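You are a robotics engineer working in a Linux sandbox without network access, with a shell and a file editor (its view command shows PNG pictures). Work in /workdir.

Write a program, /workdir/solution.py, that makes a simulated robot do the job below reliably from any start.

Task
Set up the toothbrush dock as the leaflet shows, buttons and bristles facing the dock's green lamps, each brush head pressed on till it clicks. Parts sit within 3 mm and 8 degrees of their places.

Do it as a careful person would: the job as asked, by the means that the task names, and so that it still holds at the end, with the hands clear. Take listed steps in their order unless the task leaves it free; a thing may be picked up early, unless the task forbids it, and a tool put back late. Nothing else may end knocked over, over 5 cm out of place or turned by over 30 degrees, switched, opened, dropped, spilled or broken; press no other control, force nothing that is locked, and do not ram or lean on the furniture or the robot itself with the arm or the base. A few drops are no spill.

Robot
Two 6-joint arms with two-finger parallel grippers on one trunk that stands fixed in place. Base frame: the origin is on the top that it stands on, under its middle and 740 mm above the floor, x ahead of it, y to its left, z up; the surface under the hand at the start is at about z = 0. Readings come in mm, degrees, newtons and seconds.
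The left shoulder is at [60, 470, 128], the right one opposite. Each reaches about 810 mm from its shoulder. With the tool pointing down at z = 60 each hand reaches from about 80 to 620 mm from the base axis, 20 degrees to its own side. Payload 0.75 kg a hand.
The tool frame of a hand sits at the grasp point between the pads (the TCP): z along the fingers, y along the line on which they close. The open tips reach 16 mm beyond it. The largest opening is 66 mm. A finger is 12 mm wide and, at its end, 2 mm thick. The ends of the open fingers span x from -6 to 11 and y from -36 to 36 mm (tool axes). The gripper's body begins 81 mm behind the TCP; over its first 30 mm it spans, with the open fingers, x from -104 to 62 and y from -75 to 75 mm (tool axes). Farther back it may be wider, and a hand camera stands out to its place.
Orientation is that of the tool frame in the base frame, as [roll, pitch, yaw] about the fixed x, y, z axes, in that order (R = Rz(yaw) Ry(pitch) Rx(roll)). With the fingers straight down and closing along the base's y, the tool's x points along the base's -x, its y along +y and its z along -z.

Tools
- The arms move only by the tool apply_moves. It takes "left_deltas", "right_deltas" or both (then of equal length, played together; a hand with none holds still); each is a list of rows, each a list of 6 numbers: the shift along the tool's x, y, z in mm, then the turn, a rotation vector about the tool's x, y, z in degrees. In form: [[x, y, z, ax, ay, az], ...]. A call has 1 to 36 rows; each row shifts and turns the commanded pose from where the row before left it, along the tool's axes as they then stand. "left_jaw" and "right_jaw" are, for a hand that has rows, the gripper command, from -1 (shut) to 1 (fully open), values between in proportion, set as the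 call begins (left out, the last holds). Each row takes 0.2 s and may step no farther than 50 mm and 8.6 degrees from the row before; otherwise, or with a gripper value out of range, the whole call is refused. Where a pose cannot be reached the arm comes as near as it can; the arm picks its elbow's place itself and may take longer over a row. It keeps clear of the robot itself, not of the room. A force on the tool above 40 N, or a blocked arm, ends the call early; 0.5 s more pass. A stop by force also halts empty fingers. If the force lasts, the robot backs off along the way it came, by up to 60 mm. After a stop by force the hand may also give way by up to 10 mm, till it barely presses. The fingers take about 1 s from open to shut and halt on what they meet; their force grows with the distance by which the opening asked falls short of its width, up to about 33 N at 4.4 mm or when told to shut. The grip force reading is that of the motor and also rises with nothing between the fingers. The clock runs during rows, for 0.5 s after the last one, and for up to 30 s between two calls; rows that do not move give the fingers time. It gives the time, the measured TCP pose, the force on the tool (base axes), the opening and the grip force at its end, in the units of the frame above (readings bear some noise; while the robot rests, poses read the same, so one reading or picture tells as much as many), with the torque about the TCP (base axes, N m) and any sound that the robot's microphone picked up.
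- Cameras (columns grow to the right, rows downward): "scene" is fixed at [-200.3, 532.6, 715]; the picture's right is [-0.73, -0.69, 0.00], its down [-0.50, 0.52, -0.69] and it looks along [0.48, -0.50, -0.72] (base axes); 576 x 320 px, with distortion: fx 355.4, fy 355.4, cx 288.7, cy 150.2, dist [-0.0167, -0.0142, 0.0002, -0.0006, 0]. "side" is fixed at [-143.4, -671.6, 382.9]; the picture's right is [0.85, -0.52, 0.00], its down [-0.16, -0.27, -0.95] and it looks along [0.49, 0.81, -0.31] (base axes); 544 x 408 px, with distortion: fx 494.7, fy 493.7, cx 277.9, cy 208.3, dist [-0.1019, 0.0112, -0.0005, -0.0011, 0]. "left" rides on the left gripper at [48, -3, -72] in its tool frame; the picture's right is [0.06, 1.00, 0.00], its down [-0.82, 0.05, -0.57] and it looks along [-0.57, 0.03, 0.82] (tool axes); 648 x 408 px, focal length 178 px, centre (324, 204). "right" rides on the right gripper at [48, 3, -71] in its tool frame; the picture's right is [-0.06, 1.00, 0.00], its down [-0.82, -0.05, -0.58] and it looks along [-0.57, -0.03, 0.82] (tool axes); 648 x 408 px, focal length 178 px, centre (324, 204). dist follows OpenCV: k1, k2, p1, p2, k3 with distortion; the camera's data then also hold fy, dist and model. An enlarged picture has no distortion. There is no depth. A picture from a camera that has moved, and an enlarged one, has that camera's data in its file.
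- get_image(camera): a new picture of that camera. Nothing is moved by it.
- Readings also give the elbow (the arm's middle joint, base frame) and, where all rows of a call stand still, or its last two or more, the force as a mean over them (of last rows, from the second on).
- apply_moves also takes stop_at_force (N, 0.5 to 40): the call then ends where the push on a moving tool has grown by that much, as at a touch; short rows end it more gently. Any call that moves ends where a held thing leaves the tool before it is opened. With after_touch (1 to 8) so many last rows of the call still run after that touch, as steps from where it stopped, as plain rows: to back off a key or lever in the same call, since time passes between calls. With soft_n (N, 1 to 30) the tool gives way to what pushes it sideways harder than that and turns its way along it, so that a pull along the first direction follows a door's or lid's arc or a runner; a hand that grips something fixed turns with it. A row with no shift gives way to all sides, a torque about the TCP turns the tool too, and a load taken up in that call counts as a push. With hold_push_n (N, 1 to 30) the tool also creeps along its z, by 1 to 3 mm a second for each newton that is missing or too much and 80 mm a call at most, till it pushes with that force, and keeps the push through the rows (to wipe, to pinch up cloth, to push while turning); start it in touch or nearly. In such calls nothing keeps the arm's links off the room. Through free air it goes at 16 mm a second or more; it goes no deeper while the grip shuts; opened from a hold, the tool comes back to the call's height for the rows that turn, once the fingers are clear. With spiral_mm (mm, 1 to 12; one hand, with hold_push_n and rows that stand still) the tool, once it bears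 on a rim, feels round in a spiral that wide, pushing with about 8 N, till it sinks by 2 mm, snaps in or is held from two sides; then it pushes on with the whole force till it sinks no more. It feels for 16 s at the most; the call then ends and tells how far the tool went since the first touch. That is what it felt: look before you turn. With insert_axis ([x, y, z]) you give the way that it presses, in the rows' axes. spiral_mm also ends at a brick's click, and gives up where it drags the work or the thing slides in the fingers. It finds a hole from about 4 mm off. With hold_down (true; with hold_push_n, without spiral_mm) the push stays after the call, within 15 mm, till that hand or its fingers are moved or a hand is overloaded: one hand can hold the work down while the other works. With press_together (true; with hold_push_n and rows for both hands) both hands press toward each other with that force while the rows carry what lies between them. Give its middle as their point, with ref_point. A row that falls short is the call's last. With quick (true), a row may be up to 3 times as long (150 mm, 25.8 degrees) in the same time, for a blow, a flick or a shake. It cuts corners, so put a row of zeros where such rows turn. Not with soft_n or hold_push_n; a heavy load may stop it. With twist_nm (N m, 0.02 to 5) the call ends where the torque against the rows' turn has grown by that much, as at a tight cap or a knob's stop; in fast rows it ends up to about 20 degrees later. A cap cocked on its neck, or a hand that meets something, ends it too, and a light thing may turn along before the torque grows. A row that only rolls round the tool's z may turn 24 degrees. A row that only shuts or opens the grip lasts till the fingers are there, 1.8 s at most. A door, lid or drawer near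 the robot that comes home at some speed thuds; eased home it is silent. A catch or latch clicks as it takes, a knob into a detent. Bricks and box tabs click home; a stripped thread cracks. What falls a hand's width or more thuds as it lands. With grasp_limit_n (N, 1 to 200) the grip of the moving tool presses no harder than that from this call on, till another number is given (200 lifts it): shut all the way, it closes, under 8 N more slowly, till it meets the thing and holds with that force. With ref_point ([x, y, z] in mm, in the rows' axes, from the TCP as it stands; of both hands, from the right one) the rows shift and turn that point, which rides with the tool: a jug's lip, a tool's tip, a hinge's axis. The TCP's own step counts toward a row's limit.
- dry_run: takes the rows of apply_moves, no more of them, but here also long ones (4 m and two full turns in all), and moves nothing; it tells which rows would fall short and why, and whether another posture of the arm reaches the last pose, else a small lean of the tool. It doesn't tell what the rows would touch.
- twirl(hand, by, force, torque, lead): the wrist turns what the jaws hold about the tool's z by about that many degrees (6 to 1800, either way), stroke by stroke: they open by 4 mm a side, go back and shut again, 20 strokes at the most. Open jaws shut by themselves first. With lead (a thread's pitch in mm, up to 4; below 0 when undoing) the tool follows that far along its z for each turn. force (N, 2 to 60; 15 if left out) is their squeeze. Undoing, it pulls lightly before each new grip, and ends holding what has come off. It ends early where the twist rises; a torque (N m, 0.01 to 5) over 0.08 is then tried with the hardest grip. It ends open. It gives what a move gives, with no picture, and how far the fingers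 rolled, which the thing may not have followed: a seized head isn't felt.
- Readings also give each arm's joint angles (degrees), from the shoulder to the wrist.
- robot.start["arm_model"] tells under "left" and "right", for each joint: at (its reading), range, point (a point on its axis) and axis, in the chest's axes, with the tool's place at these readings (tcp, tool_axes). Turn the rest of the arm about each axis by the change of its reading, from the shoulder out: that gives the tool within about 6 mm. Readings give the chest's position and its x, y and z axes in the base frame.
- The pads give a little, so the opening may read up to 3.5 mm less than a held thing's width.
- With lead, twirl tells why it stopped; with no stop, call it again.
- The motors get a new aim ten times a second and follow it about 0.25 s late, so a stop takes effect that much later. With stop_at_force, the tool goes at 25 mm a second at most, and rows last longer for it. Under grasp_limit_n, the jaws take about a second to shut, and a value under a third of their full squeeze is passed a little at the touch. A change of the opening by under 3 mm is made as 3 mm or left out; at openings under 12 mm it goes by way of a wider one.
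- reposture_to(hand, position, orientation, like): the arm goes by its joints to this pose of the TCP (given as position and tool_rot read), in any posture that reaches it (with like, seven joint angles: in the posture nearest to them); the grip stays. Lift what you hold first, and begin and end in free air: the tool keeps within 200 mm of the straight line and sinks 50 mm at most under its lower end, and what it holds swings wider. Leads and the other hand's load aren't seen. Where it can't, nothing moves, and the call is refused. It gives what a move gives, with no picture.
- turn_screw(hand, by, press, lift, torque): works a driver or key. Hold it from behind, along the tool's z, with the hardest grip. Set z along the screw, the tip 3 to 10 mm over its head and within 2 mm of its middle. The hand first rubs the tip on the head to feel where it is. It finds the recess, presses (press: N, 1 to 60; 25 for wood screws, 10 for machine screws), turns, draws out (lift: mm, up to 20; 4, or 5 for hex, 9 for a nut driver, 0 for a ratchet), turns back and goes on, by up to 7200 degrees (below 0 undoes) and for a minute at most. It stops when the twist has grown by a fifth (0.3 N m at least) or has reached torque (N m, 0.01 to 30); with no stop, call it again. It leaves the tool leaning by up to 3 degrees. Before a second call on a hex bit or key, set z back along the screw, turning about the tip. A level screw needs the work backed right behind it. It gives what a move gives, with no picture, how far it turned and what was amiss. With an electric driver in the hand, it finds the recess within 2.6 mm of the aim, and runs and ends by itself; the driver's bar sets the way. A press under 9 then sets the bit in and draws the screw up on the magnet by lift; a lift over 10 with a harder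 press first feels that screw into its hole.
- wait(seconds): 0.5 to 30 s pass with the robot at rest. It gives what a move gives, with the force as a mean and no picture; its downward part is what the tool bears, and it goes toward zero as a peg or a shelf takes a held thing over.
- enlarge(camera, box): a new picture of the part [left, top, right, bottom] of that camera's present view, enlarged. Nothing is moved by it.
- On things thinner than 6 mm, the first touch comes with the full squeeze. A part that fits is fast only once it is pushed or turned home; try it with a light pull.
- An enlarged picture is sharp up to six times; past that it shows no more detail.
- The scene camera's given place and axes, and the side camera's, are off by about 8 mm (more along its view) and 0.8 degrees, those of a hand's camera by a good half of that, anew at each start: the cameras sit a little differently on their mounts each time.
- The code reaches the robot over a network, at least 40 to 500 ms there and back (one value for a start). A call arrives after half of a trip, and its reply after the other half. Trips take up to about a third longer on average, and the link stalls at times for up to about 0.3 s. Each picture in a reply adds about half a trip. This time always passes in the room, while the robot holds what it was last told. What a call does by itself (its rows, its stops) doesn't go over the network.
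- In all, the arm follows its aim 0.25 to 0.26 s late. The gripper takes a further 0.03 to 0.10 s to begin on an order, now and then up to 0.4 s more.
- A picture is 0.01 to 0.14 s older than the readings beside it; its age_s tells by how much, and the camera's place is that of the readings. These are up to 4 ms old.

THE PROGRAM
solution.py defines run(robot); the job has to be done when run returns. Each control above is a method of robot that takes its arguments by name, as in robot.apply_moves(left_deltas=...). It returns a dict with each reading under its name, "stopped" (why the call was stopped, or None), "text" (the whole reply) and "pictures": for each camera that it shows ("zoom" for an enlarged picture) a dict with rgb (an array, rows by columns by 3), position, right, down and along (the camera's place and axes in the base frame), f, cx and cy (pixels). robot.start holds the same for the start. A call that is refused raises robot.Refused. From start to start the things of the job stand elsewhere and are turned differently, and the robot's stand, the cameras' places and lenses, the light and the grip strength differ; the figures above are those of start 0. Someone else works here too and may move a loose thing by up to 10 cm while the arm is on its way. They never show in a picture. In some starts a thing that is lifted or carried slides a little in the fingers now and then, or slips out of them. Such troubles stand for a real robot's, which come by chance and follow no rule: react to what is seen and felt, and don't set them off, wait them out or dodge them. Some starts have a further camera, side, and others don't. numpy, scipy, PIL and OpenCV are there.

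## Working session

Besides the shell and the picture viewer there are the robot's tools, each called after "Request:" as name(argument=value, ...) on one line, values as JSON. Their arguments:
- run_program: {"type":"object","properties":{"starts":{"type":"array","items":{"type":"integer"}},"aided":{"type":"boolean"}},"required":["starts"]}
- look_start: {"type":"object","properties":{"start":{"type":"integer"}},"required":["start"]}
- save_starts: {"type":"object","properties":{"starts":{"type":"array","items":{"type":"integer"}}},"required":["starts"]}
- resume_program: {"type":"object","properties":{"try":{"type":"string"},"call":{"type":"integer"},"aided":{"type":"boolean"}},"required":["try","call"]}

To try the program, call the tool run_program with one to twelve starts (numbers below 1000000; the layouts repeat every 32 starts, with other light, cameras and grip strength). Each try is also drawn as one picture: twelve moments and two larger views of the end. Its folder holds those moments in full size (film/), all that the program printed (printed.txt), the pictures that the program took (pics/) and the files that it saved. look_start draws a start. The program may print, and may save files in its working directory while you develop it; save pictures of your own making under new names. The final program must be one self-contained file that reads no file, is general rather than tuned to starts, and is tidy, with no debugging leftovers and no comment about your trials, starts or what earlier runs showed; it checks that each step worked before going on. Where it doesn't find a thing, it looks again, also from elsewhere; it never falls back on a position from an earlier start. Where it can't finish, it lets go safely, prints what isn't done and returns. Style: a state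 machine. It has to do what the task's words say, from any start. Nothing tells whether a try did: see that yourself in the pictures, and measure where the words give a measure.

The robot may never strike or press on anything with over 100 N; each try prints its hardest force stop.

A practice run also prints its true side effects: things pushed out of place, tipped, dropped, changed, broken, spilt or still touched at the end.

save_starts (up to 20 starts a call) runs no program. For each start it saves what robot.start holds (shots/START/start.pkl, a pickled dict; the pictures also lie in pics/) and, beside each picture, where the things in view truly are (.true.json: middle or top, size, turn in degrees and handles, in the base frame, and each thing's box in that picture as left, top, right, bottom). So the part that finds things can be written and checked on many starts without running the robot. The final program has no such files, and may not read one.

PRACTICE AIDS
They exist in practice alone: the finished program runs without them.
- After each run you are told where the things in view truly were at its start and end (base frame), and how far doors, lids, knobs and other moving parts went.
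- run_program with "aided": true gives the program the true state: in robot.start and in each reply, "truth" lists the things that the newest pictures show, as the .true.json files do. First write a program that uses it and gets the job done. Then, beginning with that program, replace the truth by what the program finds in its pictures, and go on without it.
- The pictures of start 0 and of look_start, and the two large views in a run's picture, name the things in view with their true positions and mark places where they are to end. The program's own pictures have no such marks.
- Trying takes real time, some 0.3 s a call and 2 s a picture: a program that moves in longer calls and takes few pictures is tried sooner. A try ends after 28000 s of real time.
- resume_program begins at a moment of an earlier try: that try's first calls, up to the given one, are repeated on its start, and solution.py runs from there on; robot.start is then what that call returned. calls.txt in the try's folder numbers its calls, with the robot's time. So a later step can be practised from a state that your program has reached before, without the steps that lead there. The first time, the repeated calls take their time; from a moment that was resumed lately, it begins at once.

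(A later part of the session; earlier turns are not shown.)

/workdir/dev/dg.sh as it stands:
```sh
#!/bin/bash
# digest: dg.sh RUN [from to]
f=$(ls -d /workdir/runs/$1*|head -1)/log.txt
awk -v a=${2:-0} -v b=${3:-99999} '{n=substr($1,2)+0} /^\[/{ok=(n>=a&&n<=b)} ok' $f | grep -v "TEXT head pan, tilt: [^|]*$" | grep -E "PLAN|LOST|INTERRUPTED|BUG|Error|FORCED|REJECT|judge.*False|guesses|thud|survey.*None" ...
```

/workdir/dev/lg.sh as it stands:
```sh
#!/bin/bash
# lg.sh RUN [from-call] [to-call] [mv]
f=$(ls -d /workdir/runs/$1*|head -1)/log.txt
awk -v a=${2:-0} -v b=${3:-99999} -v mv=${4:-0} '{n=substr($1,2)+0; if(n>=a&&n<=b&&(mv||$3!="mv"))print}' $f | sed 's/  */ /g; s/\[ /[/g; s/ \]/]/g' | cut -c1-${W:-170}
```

```bash
cd /workdir/dev; W=130 ./dg.sh 055_start208 | head -60; grep -c "" /workdir/runs/055_start208/log.txt; cat m5_arm.py
```

```text
747 t1326 PLAN brush head 2 right cost 16.7 lean 41 q 43. 32. 58. 12. 53. 160. spot None
754 t1342 judge brush head 2 -0.84 -0.03 -0.92 0.07 -0.51 -2. False 0.0
801 t1412 REJECT ends 21 3
167
from m4_parts import *  # BUILD-DROP
from m0_dev import *  # BUILD-DROP
# ---------------------------------------------------------------- arms and their calibration

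PLAY = np.array([0.1, 0.2, 0.38, 0.18, 0.24, 0.12])         # degrees by which a moving joint trails its command
PLAY_PER_LOAD = np.array([0, 0.075, 0, 0, 0, 0])            # and so many more for each N m that it bears
SAG = np.array([0, 0.12, 0.055, 0.8, 0.25, 0])              # degrees by which it gives way for each N m
REST_SCATTER = spread_of(0.1, 0.3, 0.22, 0.2, 0.25, 0.15)     # degrees by which it comes to rest off the expected place
STIFFNESS = np.array([0.75, 4.6, 3.9, 0.7, 0.65, 0.2])      # N m per degree
ARM_DOUBT = np.array([4, 4, 4, 0.5, 0.5, 0.5] + [2.2] * 6 + [0.01, 0.15, 0.15, 0.3, 0.3, 0.01] + [0.9, 0.9, 0.9, 0.4, 0.4, 0.4])
CAMERA_NOISE = spread_of(0.5, 0.5, 0.5, 0.12, 0.12, 0.12)
FULL_OPENING = 66.0
TOUCH = 8.0   # newtons upward that are more than the joints' friction shows


class Interrupted(Exception):
    """A move ended before its last row, or the thing in the hand is gone."""


class Arm:
    """An arm: where its fingers and camera truly are, and moves that allow for the play in its joints."""

    def __init__(self, robot, side):
        self.robot, self.side = robot, side
        self.load, self.in_hand, self.held_width = None, None, 0.0
        self.heard_click, self.mount_readings = False, []
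        self.take(robot.start)
        self.resync()
        self.posture_in(Picture(robot.start["pictures"][side]))
        self.eye = self.mount   # the camera, seen from the fingers
        self.set_errors(np.zeros(len(ARM_DOUBT)))

    @property
    def mount(self):
        """Where the readings put the camera on the hand."""
        return step_of(np.median(self.mount_readings, 0))

    def posture_in(self, pic):
        """The joint angles at which a picture was taken."""
        self.mount_readings.append(six(inv(fk(self.side, self.q)) @ pic.given))
        return ik(self.side, pic.given @ inv(self.mount))

    def set_errors(self, errors):
        """Errors of the base's pose, the joints' zeros, their sag under weight, and the camera's mount."""
        self.errors = errors
        self.base = pose(SHOULDER[self.side]) @ step_of(errors[:6]) @ pose(-SHOULDER[self.side])
        self.wrist = self.eye @ step_of(errors[18:])

    def bent(self, q):
        return q + self.errors[6:12] + self.errors[12:18] * weight_torques(self.side, q)

    def camera_at(self, q):
        return self.base @ fk(self.side, self.bent(q)) @ self.wrist

    def tool_at(self, q):
        return self.camera_at(q) @ inv(self.eye)

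    def joints_for(self, T):
        q = ik(self.side, inv(self.base) @ T @ self.eye @ inv(self.wrist)) - self.errors[6:12]
        return q - self.errors[12:18] * weight_torques(self.side, q)

    def camera_rates(self, q):
        """How the camera's pose, in its own axes, changes with each of the errors."""
        camera = fk(self.side, self.bent(q)) @ self.wrist
        joints = adjoint(pose(R=camera[:3, :3].T)) @ jacobian(self.side, self.bent(q), camera[:3, 3])
        return np.hstack([adjoint(inv(camera) @ pose(SHOULDER[self.side])), joints, joints * weight_torques(self.side, q), np.eye(6)])

    @property
    def tool(self):
        return self.tool_at(self.q)

    @property
    def dropped(self):
        return self.load is not None and self.opening < self.held_width - max(1.5, 0.35 * self.held_width)

    @property
    def lead(self):
        """By how much the command has to be ahead of the goal, for the joints' play and their sag."""
        torques = weight_torques(self.side, self.goal)
        return self.leaning * (PLAY + PLAY_PER_LOAD * np.abs(torques)) - SAG * torques

    def take(self, reply):
        turn = Rotation.from_euler("xyz", reply[self.side + "_tool_rot"], degrees=True)
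        self.q = ik(self.side, pose(reply[self.side + "_position"], turn.as_matrix()))
        self.opening = float(reply[self.side + "_gripper_width"])
        self.force = np.array(reply[self.side + "_force"], float)
        if self.load:
            self.load.put(self.tool @ self.in_hand)
        self.listen(reply)

    def listen(self, reply):
        self.heard_click |= any("heard" in line and ("snap" in line or "click" in line) for line in reply["text"].splitlines())

    def resync(self):
        """Takes the command to stand where the arm does."""
        self.command, self.goal, self.leaning, self.trim = self.q.copy(), self.q.copy(), np.zeros(6), np.zeros(6)
        J = jacobian(self.side, self.q, np.zeros(3))
        self.command_doubt = 36 * J @ REST_SCATTER @ J.T

    def send(self, commands, opening=None, **options):
        """Plays a list of joint commands as rows."""
        rows = []
        for command in commands:
            whole = six(inv(fk(self.side, self.command)) @ fk(self.side, command))
            parts = 1 + int(max(np.linalg.norm(whole[:3]) / 45, np.linalg.norm(whole[3:]) / 8.2))
            poses = fk(self.side, np.linspace(self.command, command, parts + 1))
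            rows += six(inv(poses[:-1]) @ poses[1:]).tolist()
            self.command = np.array(command)
        if opening is not None:
            options[self.side + "_jaw"] = float(np.clip(2 * opening / FULL_OPENING - 1, -1, 1))
        for first in range(0, len(rows), 36):
            reply = self.robot.apply_moves(**{self.side + "_deltas": rows[first:first + 36]}, **options)
            self.take(reply)
            trace_move(self, reply, len(rows))  # DEV
            if reply["stopped"] or "out of reach" in reply["text"]:
                self.resync()
                raise Interrupted(reply["stopped"] or "a pose was out of reach")
            if self.dropped:
                self.goal = self.command - self.lead - self.trim
                raise Interrupted("the fingers are empty")

    def follow(self, path, pace=30.0, **options):
        """Goes through a list of joint angles at so many mm a row, each joint led by its play."""
        commands = []
        for q in path:
            ends = fk(self.side, np.linspace(self.goal, q, 5))
            steps = six(inv(ends[:-1]) @ ends[1:])
            length = max(np.linalg.norm(steps[:, :3], axis=1).sum() / pace, np.linalg.norm(steps[:, 3:], axis=1).sum() / min(7.0, pace / 2))
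            for point in np.linspace(self.goal, q, 2 + int(length))[1:]:
                self.leaning = np.clip(self.leaning + 20 * (point - self.goal), -1, 1)
                self.goal = point
                commands.append(point + self.lead + self.trim)
        self.send(commands + commands[-1:], **options)

    def travel(self, path, pace=30.0, **options):
        """A move through free air; what is left of the way then shows where the command truly stands."""
        self.trim = np.zeros(6)
        self.follow(path, pace, **options)
        J = jacobian(self.side, self.q, np.zeros(3))
        noise = J @ REST_SCATTER @ J.T
        gain = self.command_doubt @ np.linalg.inv(self.command_doubt + noise)
        self.command = self.command + np.linalg.solve(J, gain @ J @ np.clip(self.q - self.goal, -3, 3))
        self.command_doubt = (np.eye(6) - gain) @ self.command_doubt + 0.002 * noise

    def correct(self, gain, goal=None):
        """Takes part of what the joints still lack into the next commands."""
        self.trim = self.trim + gain * np.clip((self.goal if goal is None else goal) - self.q, -1.5, 1.5)

    def slide(self, *ends, pace=15.0, **options):
        """Takes the tool along straight ways from the last goal through these poses."""
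        poses = [self.tool_at(self.goal)]
        for end in ends:
            way = six(inv(poses[-1]) @ end)
            count = 1 + int(max(np.linalg.norm(way[:3]) / (0.95 * pace), np.linalg.norm(way[3:]) / 6))
            poses += [poses[-1] @ step_of(way * k / count) for k in range(1, count + 1)]
        path = self.joints_for(np.array(poses[1:]))
        self.check_reach(path)
        self.follow(path, pace, **options)

    def check_reach(self, path):
        """Refuses a way through nearby poses on which a joint would pass its limit or have to swing round."""
        if joint_room(path).min() < -0.4 or np.abs(np.diff(np.vstack([self.goal, path]), axis=0)).max() > 45:
            raise Interrupted("the way is out of reach")

    def settle(self, T, tolerance, point=(0, 0, 0), tries=4, rise=10.0):
        """Comes to rest at a pose from above, every joint leaning the way that it will go on; the miss counts at a point of the tool."""
        above, q = path = self.joints_for(np.array([shifted(T, rise * UP), T]))
        self.check_reach(path)
        way = np.where(q < above, -1, 1) * np.maximum(np.abs(q - above), 0.25)
        for attempt in range(tries):
            self.follow([q - way, q], 6.0)
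            miss = np.r_[carry(self.tool, point) - carry(T, point), six(self.tool @ inv(T))[3:]]
            trace("settle", miss, self.goal - self.q)  # DEV
            if max(np.linalg.norm(miss[:2]), abs(miss[2]) / 3, np.linalg.norm(miss[3:])) < tolerance or self.force[2] > TOUCH + 3:
                return
            if attempt < tries - 1:
                self.correct(0.7 if attempt == 0 else 0.45)

    def push(self, T, force, point):
        """Aims at a pose, with the joints' commands so far ahead that the tool pushes with this force at a point."""
        ahead = np.degrees(jacobian(self.side, self.q, point)[:3].T @ force) / 1000 / STIFFNESS
        self.goal = self.joints_for(T)
        self.send(list(np.linspace(self.command, self.goal + self.lead + self.trim + ahead, 4)[[1, 2, 3, 3]]))

    def relax(self):
        """Brings the command back to where the arm stands, so that it stops pressing."""
        self.goal, self.leaning, self.trim = self.q.copy(), np.zeros(6), np.zeros(6)
        self.send(list(np.linspace(self.command, self.goal + self.lead, 3)[1:]))

    def set_opening(self, opening, **options):
        self.send([self.command] * 5, opening, **options)


class Calibration:
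    """Fits the errors of both arms, and the places of the things that they saw, to all sightings at once."""

    def __init__(self, arms):
        self.arms, self.marks, self.sightings = arms, [], []
        self.cov = np.diag(np.tile(ARM_DOUBT ** 2, len(arms)))

    def _rates(self, arm, q, seen, mark):
        rates = np.zeros((6, len(self.arms) * len(ARM_DOUBT) + 3 * len(self.marks)))
        first = self.arms.index(arm) * len(ARM_DOUBT)
        rates[:, first:first + len(ARM_DOUBT)] = adjoint(inv(seen)) @ arm.camera_rates(q)
        if mark is not None:
            first = len(self.arms) * len(ARM_DOUBT) + 3 * mark
            rates[:, first:first + 3] = -np.eye(6)[:, [0, 1, 5]]
        return rates

    def doubt(self, arm, q, T, mark=None, last_view=None):
        """Covariance, in a thing's axes, of where it appears to this arm's camera, given its mark or its last view."""
        seen = inv(arm.camera_at(q)) @ T
        rates = self._rates(arm, q, seen, mark)
        if mark is None and last_view:
            rates -= self._rates(*last_view, inv(last_view[0].camera_at(last_view[1])) @ T, None)
        return rates @ self.cov @ rates.T + 2 * moved_spread(inv(seen), CAMERA_NOISE)

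    def add(self, arm, q, fit, mark=None):
        """Takes in the sighting of a thing that stands on the table, and returns the number of its mark."""
        seen = inv(arm.camera_at(q)) @ fit.T
        if mark is None:
            mark = len(self.marks)
            self.marks.append(upright(*fit.T[:2, 3], 0, yaw_of(fit.T)))
        info = fit.info / 1.5
        weight = info @ np.linalg.inv(np.eye(6) + moved_spread(inv(seen), CAMERA_NOISE) @ info)
        self.sightings.append((arm, q, seen, (weight + weight.T) / 2 / max(1.0, fit.miss / 0.33) ** 6, mark))
        for _ in range(3):
            self._improve()
        return mark

    def _improve(self):
        errors = np.concatenate([arm.errors for arm in self.arms] + [np.zeros(3 * len(self.marks))])
        prior = np.concatenate([np.tile(ARM_DOUBT ** -2, len(self.arms)), np.full(3 * len(self.marks), 1e-6)])
        normal, pull = np.diag(prior), prior * errors
        for arm, q, seen, weight, mark in self.sightings:
            miss, rates = six(inv(self.marks[mark]) @ arm.camera_at(q) @ seen), self._rates(arm, q, seen, mark)
            normal += rates.T @ weight @ rates
            pull += rates.T @ weight @ miss
        self.cov = np.linalg.inv(normal)
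        errors -= self.cov @ pull
        for k, arm in enumerate(self.arms):
            arm.set_errors(errors[k * len(ARM_DOUBT):(k + 1) * len(ARM_DOUBT)])
        for k, (x, y, yaw) in enumerate(errors[len(self.arms) * len(ARM_DOUBT):].reshape(-1, 3)):
            self.marks[k] = self.marks[k] @ upright(x, y, 0, yaw)
```

```bash
cd /workdir/dev; W=150 ./lg.sh 055_start208 747 840 | grep -v "MOVE\|move\|settle" | head -70
```

```text
[747 t1326] STATE CHOOSE brush head 2 real 32 cpu 0
[747 t1326] PLAN brush head 2 right cost 16.7 lean 41 q [43. 32. 58. 12. 53. 160.] spot None
[747 t1326] STATE PICK brush head 2 real 32 cpu 0
[753 t1342] grasp off [-0.51 -0.5 -0.14 -0.01 0.03 0.12]
[753 t1342] STATE TURN brush head 2 real 38 cpu 1
[754 t1342] panel pink handle True 0.0 -180.0 0.0 False
[754 t1342] judge brush head 2 [-0.84 -0.03 -0.92 0.07 -0.51 -2.] False 0.0
[755 t1346] grip 13.3 15.0
[756 t1347] STATE PRESS brush head 2 real 43 cpu 2
[757 t1349] press 0.0 [-0.04 1.06 -0.99 0. -0.15 0.24] [-2.7 -3.3 0.6] False 20.12 13.3
[758 t1350] press 2.5 [-0.58 0.26 -1.23 0.05 -0.06 0.15] [-1.3 -2.2 4.2] False 19.88 13.3
[759 t1352] press 5.0 [-0.49 0.03 -1.26 0.17 -0.01 0.21] [0.8 0.5 8.5] False 19.85 13.3
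[761 t1354] press 7.5 [-0.04 -0.07 -0.81 0.1 0.24 -0.09] [3.2 1.4 14.2] False 19.76 13.3
[763 t1357] press 10.0 [-0.94 1.47 -0.72 0.45 0.31 -0.1] [1. 0. 15.] False 19.81 13.3
[765 t1359] press 12.5 [-2.82 2.13 -0.54 0.34 0.32 0.09] [-1.2 -0.7 16.6] False 19.7 13.3
[767 t1361] press 15.0 [-2.8 2.48 -0.64 0.45 0.31 0.25] [-1.3 -1.2 17.9] False 19.6 13.3
[769 t1364] press 17.5 [-2.9 1.57 -0.75 0.4 0.62 -0.03] [-2.4 -2.2 21.6] False 19.4 13.3
[771 t1366] press 20.0 [-2.13 1.34 -0.98 0.25 0.41 0.13] [-0.4 0.8 25.] False 19.04 13.3
[772 t1366] STATE RELEASE brush head 2 real 79 cpu 6
[775 t1373] STATE CHECK brush head 2 real 85 cpu 6
[777 t1373] panel pink handle True 0.0 -180.0 0.0 False
[777 t1373] judge brush head 2 [-0.27 -0.09 -0.27 0.07 -0.21 -1.14] True 0.0
[777 t1373] STATE CHOOSE brush head 2 real 86 cpu 6
[777 t1373] STATE VERIFY real 86 cpu 6
[780 t1383] panel black handle True 0.21 12.0 0.21 False
[781 t1383] judge brush head 1 [-3.42 1.11 -0.35 0.24 0.21 0.54] True 0.0
[782 t1383] judge black handle [0.2 -0.05 0.05 -0.5 -0.15 -0.87] True -0.6
[785 t1392] panel black handle True 0.0 -180.0 0.0 False
[786 t1392] judge brush head 1 [-1.87 0.5 0.1 -0.06 -0.18 0.79] True 0.0
[787 t1392] judge black handle [-0.69 0.13 -0. -0.15 0.1 -0.85] True -0.45
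[790 t1400] panel black handle True 0.02 15.0 0.02 False
[791 t1400] judge brush head 1 [-0.72 -0.37 -1.31 -0.21 0.01 0.41] True 0.0
[792 t1400] judge black handle [0.49 0.82 0.15 -0.02 0.26 -0.95] True -0.74
[795 t1409] panel black handle True 0.0 -180.0 0.0 False
[796 t1409] judge brush head 1 [-1.3 0.27 -0.56 0.18 -0.03 0.54] True 0.0
[797 t1409] judge black handle [-0.75 -0.38 0.1 -0.42 0.03 -0.93] True -0.66
[799 t1412] panel pink handle True 0.0 -18.0 0.0 False
[800 t1412] judge brush head 2 [0.03 0.02 -0.44 -0.2 0.04 -0.23] True 0.0
[801 t1412] REJECT ends 21 3
[801 t1412] judge pink handle [-3.13 0.4 -0.13 0.35 -0.76 -0.88] True -0.99
[804 t1422] panel pink handle True 0.17 12.0 0.17 False
[805 t1422] judge brush head 2 [-2.21 0.23 -0.43 -0.23 0.06 -1.17] True 0.0
[806 t1422] judge pink handle [2.33 -0.43 0.02 -0.36 0.05 -1.51] True -2.1
[809 t1432] panel pink handle True 0.0 -18.0 0.0 False
[810 t1432] judge brush head 2 [-0.82 -0.11 -1.38 -0.08 -0.16 -0.51] True 0.0
[811 t1432] judge pink handle [-1.93 -0.08 0.51 -0.1 0.08 -1.44] True -1.7
[814 t1442] panel pink handle True 0.12 15.0 0.09 False
[815 t1442] judge brush head 2 [-0.76 0.35 -1.36 -0.3 -0.07 -0.65] True 0.0
[816 t1442] judge pink handle [0.59 -0.4 0.07 -0.24 0.18 -2.04] True -2.36
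[818 t1445] panel teal handle True 0.25 12.0 0.25 False
[819 t1445] judge brush head 3 [0.21 -0.28 -1.18 0.03 0.24 -1.52] True 0.0
[820 t1445] judge teal handle [0.54 0.08 0.17 -0.09 -0.01 -0.52] True -1.27
[823 t1454] panel teal handle True 0.0 -180.0 0.0 False
[825 t1454] judge teal handle [-0.28 2.35 0.12 0.58 -0.11 -0.42] True -1.18
[828 t1464] panel teal handle True 0.39 12.0 0.39 False
[829 t1464] judge brush head 3 [-0.28 -0.05 -1.23 -0.01 0.13 -1.75] True 0.0
[830 t1464] judge teal handle [0.27 -0.14 0.12 -0.15 0.06 -0.41] True -1.28
[833 t1477] panel teal handle True 0.0 -180.0 0.0 False
[834 t1477] judge brush head 3 [-2.06 0.07 0.49 0.05 0.07 -0.48] True 0.0
[835 t1477] judge teal handle [0.78 0.16 -0.27 -0.04 -0.29 -0.34] True -0.58
[835 t1477] STATE PARK real 131 cpu 14
```

```bash
cd /workdir/dev; python3 build.py
```

```text
2603 lines
```

Request:
run_program(starts=[210,211,212,213,214,215,216,217], aided=true)

```text
start 210: the program ran to its end; ended at 808 s after 444 calls; force stops 0; side effects: none; picture: runs/056_start210/film.png
truly, at the start (base frame, mm): toothbrush dock middle [222.0, 119.0, 21.0], turned -89.0 degrees; drip tray middle [15.0, 205.0, 8.0], turned -32.0 degrees; pink toothbrush handle middle [367.0, 209.0, 93.0], turned -70.0 degrees; yellow name ring middle [60.0, -53.0, 5.0], turned 87.0 degrees; black toothbrush handle middle [353.0, 339.0, 93.0], turned -106.0 degrees; green name ring middle [275.0, -120.0, 5.0], turned 55.0 degrees; teal toothbrush handle middle [360.0, 274.0, 93.0], turned -76.0 degrees; orange name ring middle [341.0, 102.0, 5.0], turned 132.0 degrees; brush head middle [171.0, -134.0, 50.0], turned -82.0 degrees; brush head middle [178.0, -188.0, 50.0], turned -82.0 degrees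; brush head middle [186.0, -243.0, 50.0], turned -82.0 degrees; handle block middle [360.0, 274.0, 12.0], turned -84.0 degrees; peg board middle [180.0, -188.0, 14.0], turned -82.0 degrees; leaflet middle [537.0, 17.0, 133.0], turned -91.0 degrees
truly, at the end (base frame, mm): toothbrush dock middle [222.0, 119.0, 21.0], turned -89.0 degrees; drip tray middle [228.0, 119.0, 32.0], turned 91.0 degrees; pink toothbrush handle middle [226.0, 180.0, 116.0], turned -88.0 degrees; yellow name ring middle [226.0, 180.0, 173.0], turned 89.0 degrees; black toothbrush handle middle [228.0, 120.0, 116.0], turned -88.0 degrees; green name ring middle [228.0, 120.0, 173.0], turned 177.0 degrees; teal toothbrush handle middle [228.0, 60.0, 116.0], turned -89.0 degrees; orange name ring middle [228.0, 59.0, 173.0], turned 112.0 degrees; brush head middle [224.0, 180.0, 215.0], turned -89.0 degrees; brush head middle [227.0, 60.0, 215.0], turned -88.0 degrees; brush head middle [226.0, 120.0, 215.0], turned -89.0 degrees; handle block middle [359.0, 275.0, 12.0], turned -84.0 degrees; peg board middle [179.0, -190.0, 14.0], turned -82.0 degrees
The dock is set up.

start 211: the program ran to its end; ended at 913 s after 500 calls; force stops 0; side effects: none; picture: runs/056_start211/film.png
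truly, at the start (base frame, mm): toothbrush dock middle [227.0, 47.0, 21.0], turned 29.0 degrees; drip tray middle [200.0, 257.0, 8.0], turned 102.0 degrees; pink toothbrush handle middle [464.0, 85.0, 93.0], turned -76.0 degrees; yellow name ring middle [453.0, -149.0, 5.0], turned 100.0 degrees; black toothbrush handle middle [464.0, 215.0, 93.0], turned -112.0 degrees; green name ring middle [299.0, -277.0, 5.0], turned -163.0 degrees; teal toothbrush handle middle [464.0, 150.0, 93.0], turned -82.0 degrees; orange name ring middle [413.0, 6.0, 5.0], turned -112.0 degrees; brush head middle [509.0, -215.0, 50.0], turned -96.0 degrees; brush head middle [503.0, -269.0, 50.0], turned -96.0 degrees; brush head middle [497.0, -324.0, 50.0], turned -96.0 degrees; handle block middle [464.0, 150.0, 12.0], turned -90.0 degrees; peg board middle [505.0, -270.0, 14.0], turned -96.0 degrees; leaflet middle [676.0, -20.0, 133.0], turned -89.0 degrees
truly, at the end (base frame, mm): toothbrush dock middle [227.0, 47.0, 21.0], turned 29.0 degrees; drip tray middle [225.0, 51.0, 32.0], turned 29.0 degrees; pink toothbrush handle middle [172.0, 22.0, 116.0], turned 30.0 degrees; yellow name ring middle [172.0, 22.0, 173.0], turned 174.0 degrees; black toothbrush handle middle [225.0, 51.0, 116.0], turned 30.0 degrees; green name ring middle [225.0, 51.0, 173.0], turned 105.0 degrees; teal toothbrush handle middle [277.0, 81.0, 116.0], turned 29.0 degrees; orange name ring middle [277.0, 81.0, 173.0], turned -125.0 degrees; brush head middle [278.0, 79.0, 215.0], turned 29.0 degrees; brush head middle [225.0, 49.0, 215.0], turned 29.0 degrees; brush head middle [173.0, 20.0, 215.0], turned 32.0 degrees; peg board middle [500.0, -272.0, 14.0], turned -97.0 degrees
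The dock is set up.

start 212: the program ran to its end; ended at 798 s after 520 calls; force stops 0; side effects: none; picture: runs/056_start212/film.png
truly, at the start (base frame, mm): toothbrush dock middle [365.0, 177.0, 21.0], turned -21.0 degrees; drip tray middle [222.0, 404.0, 8.0], turned -132.0 degrees; pink toothbrush handle middle [382.0, 354.0, 93.0], turned -96.0 degrees; yellow name ring middle [143.0, 9.0, 5.0], turned -139.0 degrees; black toothbrush handle middle [427.0, 476.0, 93.0], turned -132.0 degrees; green name ring middle [365.0, 27.0, 5.0], turned -90.0 degrees; teal toothbrush handle middle [404.0, 415.0, 93.0], turned -102.0 degrees; orange name ring middle [276.0, 30.0, 5.0], turned 11.0 degrees; brush head middle [474.0, -48.0, 50.0], turned -95.0 degrees; brush head middle [469.0, -102.0, 50.0], turned -95.0 degrees; brush head middle [464.0, -157.0, 50.0], turned -95.0 degrees; handle block middle [404.0, 415.0, 12.0], turned -110.0 degrees; peg board middle [471.0, -103.0, 14.0], turned -95.0 degrees; leaflet middle [670.0, 157.0, 133.0], turned -88.0 degrees
truly, at the end (base frame, mm): toothbrush dock middle [365.0, 177.0, 21.0], turned -21.0 degrees; drip tray middle [368.0, 181.0, 32.0], turned 159.0 degrees; pink toothbrush handle middle [311.0, 203.0, 116.0], turned -20.0 degrees; yellow name ring middle [311.0, 203.0, 173.0], turned -149.0 degrees; black toothbrush handle middle [368.0, 182.0, 116.0], turned -20.0 degrees; green name ring middle [368.0, 182.0, 173.0], turned -81.0 degrees; teal toothbrush handle middle [424.0, 160.0, 116.0], turned -21.0 degrees; orange name ring middle [424.0, 160.0, 173.0], turned 40.0 degrees; brush head middle [423.0, 158.0, 215.0], turned -22.0 degrees; brush head middle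 [310.0, 201.0, 215.0], turned -20.0 degrees; brush head middle [367.0, 180.0, 215.0], turned -20.0 degrees; handle block middle [403.0, 416.0, 12.0], turned -110.0 degrees
The dock is set up.

start 213: the program ran to its end; ended at 789 s after 479 calls; force stops 0; side effects: none; picture: runs/056_start213/film.png
truly, at the start (base frame, mm): toothbrush dock middle [292.0, 87.0, 21.0], turned -179.0 degrees; drip tray middle [73.0, 240.0, 8.0], turned -28.0 degrees; pink toothbrush handle middle [284.0, 279.0, 93.0], turned -110.0 degrees; yellow name ring middle [107.0, 8.0, 5.0], turned -6.0 degrees; black toothbrush handle middle [357.0, 387.0, 93.0], turned -146.0 degrees; green name ring middle [135.0, 70.0, 5.0], turned -31.0 degrees; teal toothbrush handle middle [321.0, 333.0, 93.0], turned -116.0 degrees; orange name ring middle [170.0, -95.0, 5.0], turned -150.0 degrees; brush head middle [334.0, -47.0, 50.0], turned -85.0 degrees; brush head middle [339.0, -101.0, 50.0], turned -85.0 degrees; brush head middle [343.0, -156.0, 50.0], turned -85.0 degrees; handle block middle [321.0, 333.0, 12.0], turned -124.0 degrees; leaflet middle [514.0, 100.0, 133.0], turned -90.0 degrees; peg board middle [341.0, -101.0, 14.0], turned -85.0 degrees
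truly, at the end (base frame, mm): toothbrush dock middle [292.0, 87.0, 21.0], turned -179.0 degrees; drip tray middle [292.0, 81.0, 32.0], turned 1.0 degrees; pink toothbrush handle middle [352.0, 84.0, 116.0], turned -177.0 degrees; yellow name ring middle [352.0, 84.0, 173.0], turned 19.0 degrees; black toothbrush handle middle [292.0, 83.0, 116.0], turned -178.0 degrees; green name ring middle [292.0, 83.0, 173.0], turned 11.0 degrees; teal toothbrush handle middle [232.0, 80.0, 116.0], turned -178.0 degrees; orange name ring middle [232.0, 80.0, 173.0], turned -156.0 degrees; brush head middle [232.0, 82.0, 215.0], turned -177.0 degrees; brush head middle [352.0, 86.0, 215.0], turned -176.0 degrees; brush head middle [292.0, 84.0, 215.0], turned -179.0 degrees; handle block middle [319.0, 334.0, 12.0], turned -124.0 degrees
The dock is set up.

start 214: the program ran to its end; ended at 761 s after 510 calls; force stops 0; side effects: none; picture: runs/056_start214/film.png
truly, at the start (base frame, mm): toothbrush dock middle [125.0, 156.0, 21.0], turned -179.0 degrees; drip tray middle [276.0, 420.0, 8.0], turned -123.0 degrees; pink toothbrush handle middle [422.0, 147.0, 93.0], turned -63.0 degrees; yellow name ring middle [442.0, -100.0, 5.0], turned 170.0 degrees; black toothbrush handle middle [392.0, 273.0, 93.0], turned -99.0 degrees; green name ring middle [130.0, -5.0, 5.0], turned -154.0 degrees; teal toothbrush handle middle [407.0, 210.0, 93.0], turned -69.0 degrees; orange name ring middle [440.0, 11.0, 5.0], turned 99.0 degrees; brush head middle [298.0, -93.0, 50.0], turned -113.0 degrees; brush head middle [277.0, -144.0, 50.0], turned -113.0 degrees; brush head middle [255.0, -194.0, 50.0], turned -113.0 degrees; peg board middle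 [278.0, -144.0, 14.0], turned -113.0 degrees; handle block middle [407.0, 210.0, 12.0], turned -77.0 degrees; leaflet middle [607.0, 88.0, 133.0], turned -96.0 degrees
truly, at the end (base frame, mm): toothbrush dock middle [125.0, 156.0, 21.0], turned -179.0 degrees; drip tray middle [126.0, 150.0, 32.0], turned 2.0 degrees; pink toothbrush handle middle [186.0, 153.0, 116.0], turned -179.0 degrees; yellow name ring middle [186.0, 153.0, 173.0], turned 25.0 degrees; black toothbrush handle middle [126.0, 151.0, 116.0], turned -177.0 degrees; green name ring middle [125.0, 150.0, 173.0], turned 179.0 degrees; teal toothbrush handle middle [66.0, 149.0, 116.0], turned -178.0 degrees; orange name ring middle [66.0, 149.0, 173.0], turned 29.0 degrees; brush head middle [186.0, 155.0, 215.0], turned -179.0 degrees; brush head middle [66.0, 151.0, 215.0], turned -178.0 degrees; brush head middle [126.0, 153.0, 215.0], turned -179.0 degrees; handle block middle [406.0, 210.0, 12.0], turned -77.0 degrees; peg board middle [275.0, -146.0, 14.0], turned -112.0 degrees
The dock is set up.

start 215: the program ran to its end; ended at 813 s after 525 calls; force stops 0; side effects: none; picture: runs/056_start215/film.png
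truly, at the start (base frame, mm): toothbrush dock middle [236.0, 1.0, 21.0], turned -58.0 degrees; drip tray middle [161.0, 226.0, 8.0], turned 96.0 degrees; pink toothbrush handle middle [444.0, -17.0, 93.0], turned -67.0 degrees; yellow name ring middle [58.0, -275.0, 5.0], turned -76.0 degrees; black toothbrush handle middle [424.0, 112.0, 93.0], turned -103.0 degrees; green name ring middle [292.0, -181.0, 5.0], turned -33.0 degrees; teal toothbrush handle middle [434.0, 48.0, 93.0], turned -73.0 degrees; orange name ring middle [458.0, -156.0, 5.0], turned 45.0 degrees; brush head middle [510.0, -254.0, 50.0], turned -103.0 degrees; brush head middle [497.0, -308.0, 50.0], turned -103.0 degrees; brush head middle [485.0, -361.0, 50.0], turned -103.0 degrees; handle block middle [434.0, 48.0, 12.0], turned -81.0 degrees; leaflet middle [621.0, 18.0, 133.0], turned -81.0 degrees; peg board middle [499.0, -308.0, 14.0], turned -103.0 degrees
truly, at the end (base frame, mm): toothbrush dock middle [236.0, 1.0, 21.0], turned -58.0 degrees; drip tray middle [241.0, 4.0, 32.0], turned 122.0 degrees; pink toothbrush handle middle [209.0, 55.0, 116.0], turned -59.0 degrees; yellow name ring middle [209.0, 55.0, 173.0], turned -133.0 degrees; black toothbrush handle middle [240.0, 4.0, 116.0], turned -58.0 degrees; green name ring middle [240.0, 3.0, 173.0], turned -141.0 degrees; teal toothbrush handle middle [272.0, -47.0, 116.0], turned -58.0 degrees; orange name ring middle [272.0, -47.0, 173.0], turned 57.0 degrees; brush head middle [208.0, 54.0, 215.0], turned -58.0 degrees; brush head middle [239.0, 3.0, 215.0], turned -58.0 degrees; brush head middle [270.0, -48.0, 215.0], turned -58.0 degrees; peg board middle [494.0, -308.0, 14.0], turned -102.0 degrees
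The dock is set up.

start 216: the program ran to its end; ended at 851 s after 501 calls; force stops 0; side effects: none; picture: runs/056_start216/film.png
truly, at the start (base frame, mm): toothbrush dock middle [299.0, 146.0, 21.0], turned -125.0 degrees; drip tray middle [245.0, 376.0, 8.0], turned -44.0 degrees; pink toothbrush handle middle [475.0, 303.0, 93.0], turned -62.0 degrees; yellow name ring middle [389.0, -64.0, 5.0], turned 141.0 degrees; black toothbrush handle middle [444.0, 429.0, 93.0], turned -98.0 degrees; green name ring middle [187.0, -256.0, 5.0], turned -73.0 degrees; teal toothbrush handle middle [459.0, 366.0, 93.0], turned -68.0 degrees; orange name ring middle [498.0, -271.0, 5.0], turned -154.0 degrees; brush head middle [279.0, -112.0, 50.0], turned -69.0 degrees; brush head middle [299.0, -163.0, 50.0], turned -69.0 degrees; brush head middle [319.0, -214.0, 50.0], turned -69.0 degrees; peg board middle [301.0, -162.0, 14.0], turned -69.0 degrees; handle block middle [459.0, 366.0, 12.0], turned -76.0 degrees; leaflet middle [655.0, 156.0, 133.0], turned -83.0 degrees
truly, at the end (base frame, mm): toothbrush dock middle [299.0, 146.0, 21.0], turned -125.0 degrees; drip tray middle [302.0, 143.0, 32.0], turned -125.0 degrees; pink toothbrush handle middle [338.0, 191.0, 116.0], turned -124.0 degrees; yellow name ring middle [337.0, 191.0, 173.0], turned 28.0 degrees; black toothbrush handle middle [303.0, 143.0, 116.0], turned -125.0 degrees; green name ring middle [303.0, 143.0, 173.0], turned -56.0 degrees; teal toothbrush handle middle [268.0, 94.0, 116.0], turned -125.0 degrees; orange name ring middle [268.0, 94.0, 173.0], turned 171.0 degrees; brush head middle [267.0, 95.0, 215.0], turned -125.0 degrees; brush head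 middle [336.0, 193.0, 215.0], turned -125.0 degrees; brush head middle [302.0, 144.0, 215.0], turned -125.0 degrees; handle block middle [459.0, 366.0, 12.0], turned -76.0 degrees; peg board middle [298.0, -160.0, 14.0], turned -69.0 degrees
The dock is set up.

start 217: the program ran to its end; ended at 823 s after 517 calls; force stops 0; side effects: none; picture: runs/056_start217/film.png
truly, at the start (base frame, mm): toothbrush dock middle [166.0, 84.0, 21.0], turned 75.0 degrees; drip tray middle [-10.0, 246.0, 8.0], turned 109.0 degrees; pink toothbrush handle middle [340.0, 302.0, 93.0], turned -46.0 degrees; yellow name ring middle [71.0, -90.0, 5.0], turned -170.0 degrees; black toothbrush handle middle [276.0, 415.0, 93.0], turned -82.0 degrees; green name ring middle [409.0, -209.0, 5.0], turned -96.0 degrees; teal toothbrush handle middle [308.0, 358.0, 93.0], turned -52.0 degrees; orange name ring middle [295.0, -23.0, 5.0], turned 167.0 degrees; brush head middle [154.0, -102.0, 50.0], turned -72.0 degrees; brush head middle [171.0, -154.0, 50.0], turned -72.0 degrees; brush head middle [188.0, -207.0, 50.0], turned -72.0 degrees; handle block middle [308.0, 358.0, 12.0], turned -60.0 degrees; leaflet middle [550.0, 158.0, 133.0], turned -90.0 degrees; peg board middle [173.0, -154.0, 14.0], turned -72.0 degrees
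truly, at the end (base frame, mm): toothbrush dock middle [166.0, 84.0, 21.0], turned 75.0 degrees; drip tray middle [162.0, 84.0, 32.0], turned -105.0 degrees; pink toothbrush handle middle [145.0, 27.0, 116.0], turned 75.0 degrees; yellow name ring middle [145.0, 27.0, 173.0], turned 175.0 degrees; black toothbrush handle middle [162.0, 85.0, 116.0], turned 74.0 degrees; green name ring middle [162.0, 85.0, 173.0], turned 108.0 degrees; teal toothbrush handle middle [178.0, 143.0, 116.0], turned 75.0 degrees; orange name ring middle [178.0, 143.0, 173.0], turned -148.0 degrees; brush head middle [180.0, 142.0, 215.0], turned 75.0 degrees; brush head middle [147.0, 27.0, 215.0], turned 74.0 degrees; brush head middle [164.0, 84.0, 215.0], turned 73.0 degrees; handle block middle [307.0, 359.0, 12.0], turned -60.0 degrees; peg board middle [172.0, -158.0, 14.0], turned -72.0 degrees
The dock is set up.
```

```bash
cd /workdir/runs; for r in 056_*; do echo "== $r"; grep -h "INTERRUPTED\|LOST\|BUG\|STATE TURN" $r/log.txt | cut -c1-130; done
```

```text
== 056_start210
== 056_start211
== 056_start212
[86 t175] INTERRUPTED a pose was out of reach
== 056_start213
[238 t397] INTERRUPTED the grasp no longer fits
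== 056_start214
== 056_start215
[177 t310] INTERRUPTED stopped in row 8 (right hand): the held thing left the tool; the commanded pose is now the measured one
== 056_start216
[302 t528] INTERRUPTED the part doesn't show in the fingers
== 056_start217
```

```bash
cd /workdir/dev; for f in x1 x2 x3 x5 x6 x7 x8 x9 x10; do echo "== $f"; head -c 500 $f.py; echo; done; W=150 ./lg.sh 056_start212 78 92 | head -40
```

```text
== x1
def _stop(self): return State.PARK
Job.choose=_stop

== x2
def _probe(self):
    arm=self.arms[0]
    arm.travel([self.lookout(arm, PARKING)], 36.0)
    arm.travel([arm.joints_for(pose((330,470,250),tool_down(180,0)))], 36.0)
    start=fk('left',arm.command); rec=[]
    for z in (10,60,130,200,270,330):
      for head in (180,90,-90,15):
        for tilt in (-25,0,25):
            Ts=[pose((60+r,470,z),tool_down(head,tilt)) for r in range(290,-1,-10)]
            q=ik('left',np.array(Ts)); ok=joint_room(q)>0
            if not ok.any(): trace(z,head,til
== x3
def _insert(self):
    arm, part = self.plan.arm, self.step.part
    last = {}
    take = arm.take
    def take2(reply): last['r'] = reply; take(reply)
    arm.take = take2
    def log(tag):
        r = last['r']; F = np.array(r[arm.side + '_force']); M = np.array(r[arm.side + '_moment'])
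        J = jacobian(arm.side, arm.q, fk(arm.side, arm.q)[:3, 3])
        tau = np.degrees(J[:3].T @ F) / 1000 + J[3:].T @ M
        trace('P', tag, 'off', six(inv(self.goal()) @ part.T), 'F', F, 'tau', tau, 'd
== x5
def run(robot):
    job = Job(robot)
    for arm in job.arms:
        job.rise(arm, 310 - arm.tool[2, 3], 25.0)
    for arm in job.arms:
        arm.travel([job.lookout(arm, PARKING)], 36.0); job.parked.add(arm)
    for arm in job.arms:
        for place in LOOKOUTS[0][:2]:
            job.go(arm, job.lookout(arm, place), FULL_OPENING)
            q0 = arm.q
            for k in range(2):
                r = robot.get_image(camera=arm.side) if k else robot.enlarge(camera=arm.side, box=[200, 100,
== x6
_choose = Job.choose
def _ch(self):
    if not hasattr(self, 'k'):
        self.k = 1; self.errands = [self.steps[5], self.steps[4]]
    if not self.errands: return State.PARK
    return _choose(self)
Job.choose = _ch

== x7
_old_choose = Job.choose
def _choose(self):
    if self.steps[1].done: return State.PARK
    return _old_choose(self)
Job.choose = _choose

== x8
# forced troubles: wrong beliefs stand for things moved along their length
_F = {'n': 1}
def _shift(job, thing, dx):
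    D = thing.T @ pose((dx, 0, 0)) @ inv(thing.T)
    for t in [thing] + job.cargo(thing):
        t.T = D @ t.T; t.mark = None
    trace('FORCED shift', thing.name, dx)
_ch = Job.choose
def _choose(self):
    if self.steps[1].done: return State.PARK
    return _ch(self)
Job.choose = _choose
_ca = Job.carry
def _carry(self):
    if _F['n'] == 1 and self.plan.spot is None:
        
== x9
def _release(self):
    arm = self.plan.arm
    seat = self.goal()
    def look(tag):
        self.eyes.measure_load(arm)
        self.eyes.picture(arm)
        tr = {t['name']: t['yaw'] for t in _N['truth'].values() if 'head' in t['name'] and t['centre'][2] > 150 or 'black' in t['name']}
        print(tag, tr, six(inv(seat) @ arm.load.T).round(1), arm.force)
    look('before')
    for turn in (5, 10):
        T = turned_about(self.aim(self.height() - 1), seat[:3, 3], spin(2, float(turn)))
     
== x10
def _check(self):
    arm = self.plan.arm
    print('\n'.join(_OUT))
    return State.DONE
Job.check = _check
_OUT = []
_push = Arm.push
def _p(self, T, force, point):
    J = jacobian(self.side, self.q, point)[:3]
    C = J @ np.diag(1 / STIFFNESS) @ J.T
    _push(self, T, force, point)
    _OUT.append(f"{-force[2]:.1f} {(self.load.T[:3, 3] - point).round(1)} {self.force} {self.opening} {self.heard_click} d {(C[:2, 2] / C[2, 2]).round(2)}")
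Arm.push = _p

[78 t161] fit 20 brush head 2 r share 1.00 n 84 miss 0.28 sur 0.6 f 617 moved [0.72 -0.35 1.51 0.29 0.03 0.17] true [469.0, -102.0, 50.0] -95 tilt=0 f
[80 t164] fit 21 brush head 3 r share 1.00 n 83 miss 0.19 sur 0.6 f 625 moved [0.25 -0.33 1.96 0.25 -0.1 -0.17] true [474.0, -48.0, 50.0] -95 tilt=0 f
[80 t164] survey dock [369. 171.8 0.] -21.4 0.0 off [4. -5.2] -0.4
[80 t164] survey leaflet [672.6 149.3 -0.1] -88.8 0.3 off [2.7 -7.1] -0.8
[80 t164] survey peg board [473.4 -107.3 0.] 84.1 0.0 off [2.4 -4.3] 179.1
[80 t164] survey handle block [410.4 410.4 0.] 69.6 0.0 off [6.4 -4.6] 179.6
[80 t164] survey drip tray [227.4 399.8 -1.6] 47.4 0.1 off [5.4 -4.2] 179.4
[80 t164] survey black handle [433.6 470.8 2.5] -110.4 0.2 off [6.6 -4.9] 21.6
[80 t164] survey pink handle [386.9 348.5 3.9] -110.4 0.3 off [4.7 -5.] -14.4
[80 t164] survey teal handle [409.6 409.6 3.3] -110.4 0.2 off [5.5 -5.1] -8.4
[80 t164] survey green ring [366.8 21.3 0.3] 0.0 0.2 off [1.8 -5.7] 90.0
[80 t164] survey yellow ring [143.9 5.6 -0.] -0.0 0.3 off [0.9 -3.4] 139.0
[80 t164] survey orange ring [277.5 25. 0.] -0.0 0.4 off [1.5 -5.] -11.0
[80 t164] survey brush head 1 [467.2 -162.7 13.6] -95.5 0.0 off [3.2 -5.7] -0.5
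[80 t164] survey brush head 2 [473. -108. 13.5] -95.7 0.3 off [3.8 -6.] -0.7
[80 t164] survey brush head 3 [478.7 -52.8 14.] -96.1 0.3 off [4.6 -4.7] -1.1
[80 t164] errors [0.11 0.88 -0.7 -0.32 0.12 0.01 0.1 -0.24 0.32 -2.41 -2.41 2.23 0. -0.02 0.01 0.05 0.01 0. -0.01 0.04 -0.04 -0.05 -0.09 0.03]
[80 t164] errors [-0.11 -0.9 0.41 -0.12 0.02 0.02 0.42 -0.17 -0.05 -2.5 -0.05 0.61 0. -0. -0.01 0. -0. -0. 0.27 -0.17 -0.18 0.13 0.12 0.06]
[80 t164] resid l 0 [-52. 12. 71. 20. 95. -113.] [0.32 -0.07 -0.18 -0.18 -0.09 -0.03]
[80 t164] resid l 0 [-39. -13. 92. -9. 100. 83.] [0.03 -0.13 -0.32 -0.32 -0.21 0.07]
[80 t164] resid l 0 [-21. -20. 107. -15. 80. -105.] [-0.12 -0.17 -0.25 -0.28 0. 0.03]
[80 t164] resid l 0 [-8. 16. 59. -21. 118. -50.] [-0.26 -0.18 -0.21 -0.29 -0.1 0.02]
[80 t164] resid r 0 [70. 28. 48. -9. 82. -160.] [0.07 -0.09 -0.19 0.12 -0.33 -0.15]
[80 t164] resid r 0 [56. 17. 64. 19. 76. 144.] [-0.15 -0.03 0.03 -0.02 -0.04 -0.02]
[80 t164] resid r 0 [55. 28. 36. 4. 96. 164.] [-0.11 0. 0.29 -0.06 0.04 0.03]
[80 t164] resid r 0 [63. 31. 39. 11. 87. -26.] [0.18 0.15 0.03 -0.03 -0.03 -0.01]
[80 t164] resid r 1 [40. 13. 71. -13. 86. 32.] [0.12 -0.1 -0.59 0.27 -0.58 0.15]
[80 t164] resid l 2 [-13. -10. 97. 7. 89. -3.] [0.1 -0.01 0.57 -0.03 0.3 -0.05]
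[80 t164] STATE CHOOSE real 93 cpu 18
[80 t164] PLAN drip tray left cost 11.8 lean 0 q [-22. -16. 152. 3. 47. -72.] spot None
[80 t164] STATE PICK drip tray real 93 cpu 18
[83 t171] fit 22 drip tray l share 1.00 n 268 miss 0.34 sur 1.6 f 294 moved [0.59 0.63 -1.42 -0.1 0.07 0.08] true [222.0, 404.0, 8.0] -132 tilt=0 foot
[85 t173] fit 23 drip tray l share 1.00 n 261 miss 0.37 sur 1.3 f 269 moved [0.32 -0.37 -1.19 -0.05 0.05 -0.01] true [222.0, 404.0, 8.0] -132 tilt=0 f
[86 t175] TEXT left hand out of reach, approached as far as the arm can: row 3 (row 3: the arm would meet the robot's body; short by 7.0 mm and 0.0 de
[86 t175] INTERRUPTED a pose was out of reach
[86 t175] STATE RECOVER drip tray real 96 cpu 18
[87 t177] STATE CHOOSE drip tray real 97 cpu 19
[87 t177] PLAN drip tray left cost 12.4 lean 0 q [-18. -15. 151. 3. 47. 112.] spot None
[87 t177] STATE PICK drip tray real 97 cpu 19
[89 t183] fit 24 drip tray l share 1.00 n 306 miss 0.32 sur 1.1 f 303 moved [-0.09 0.14 -0.95 -0.07 0.11 -0.02] true [222.0, 404.0, 8.0] -132 tilt=0 f
```

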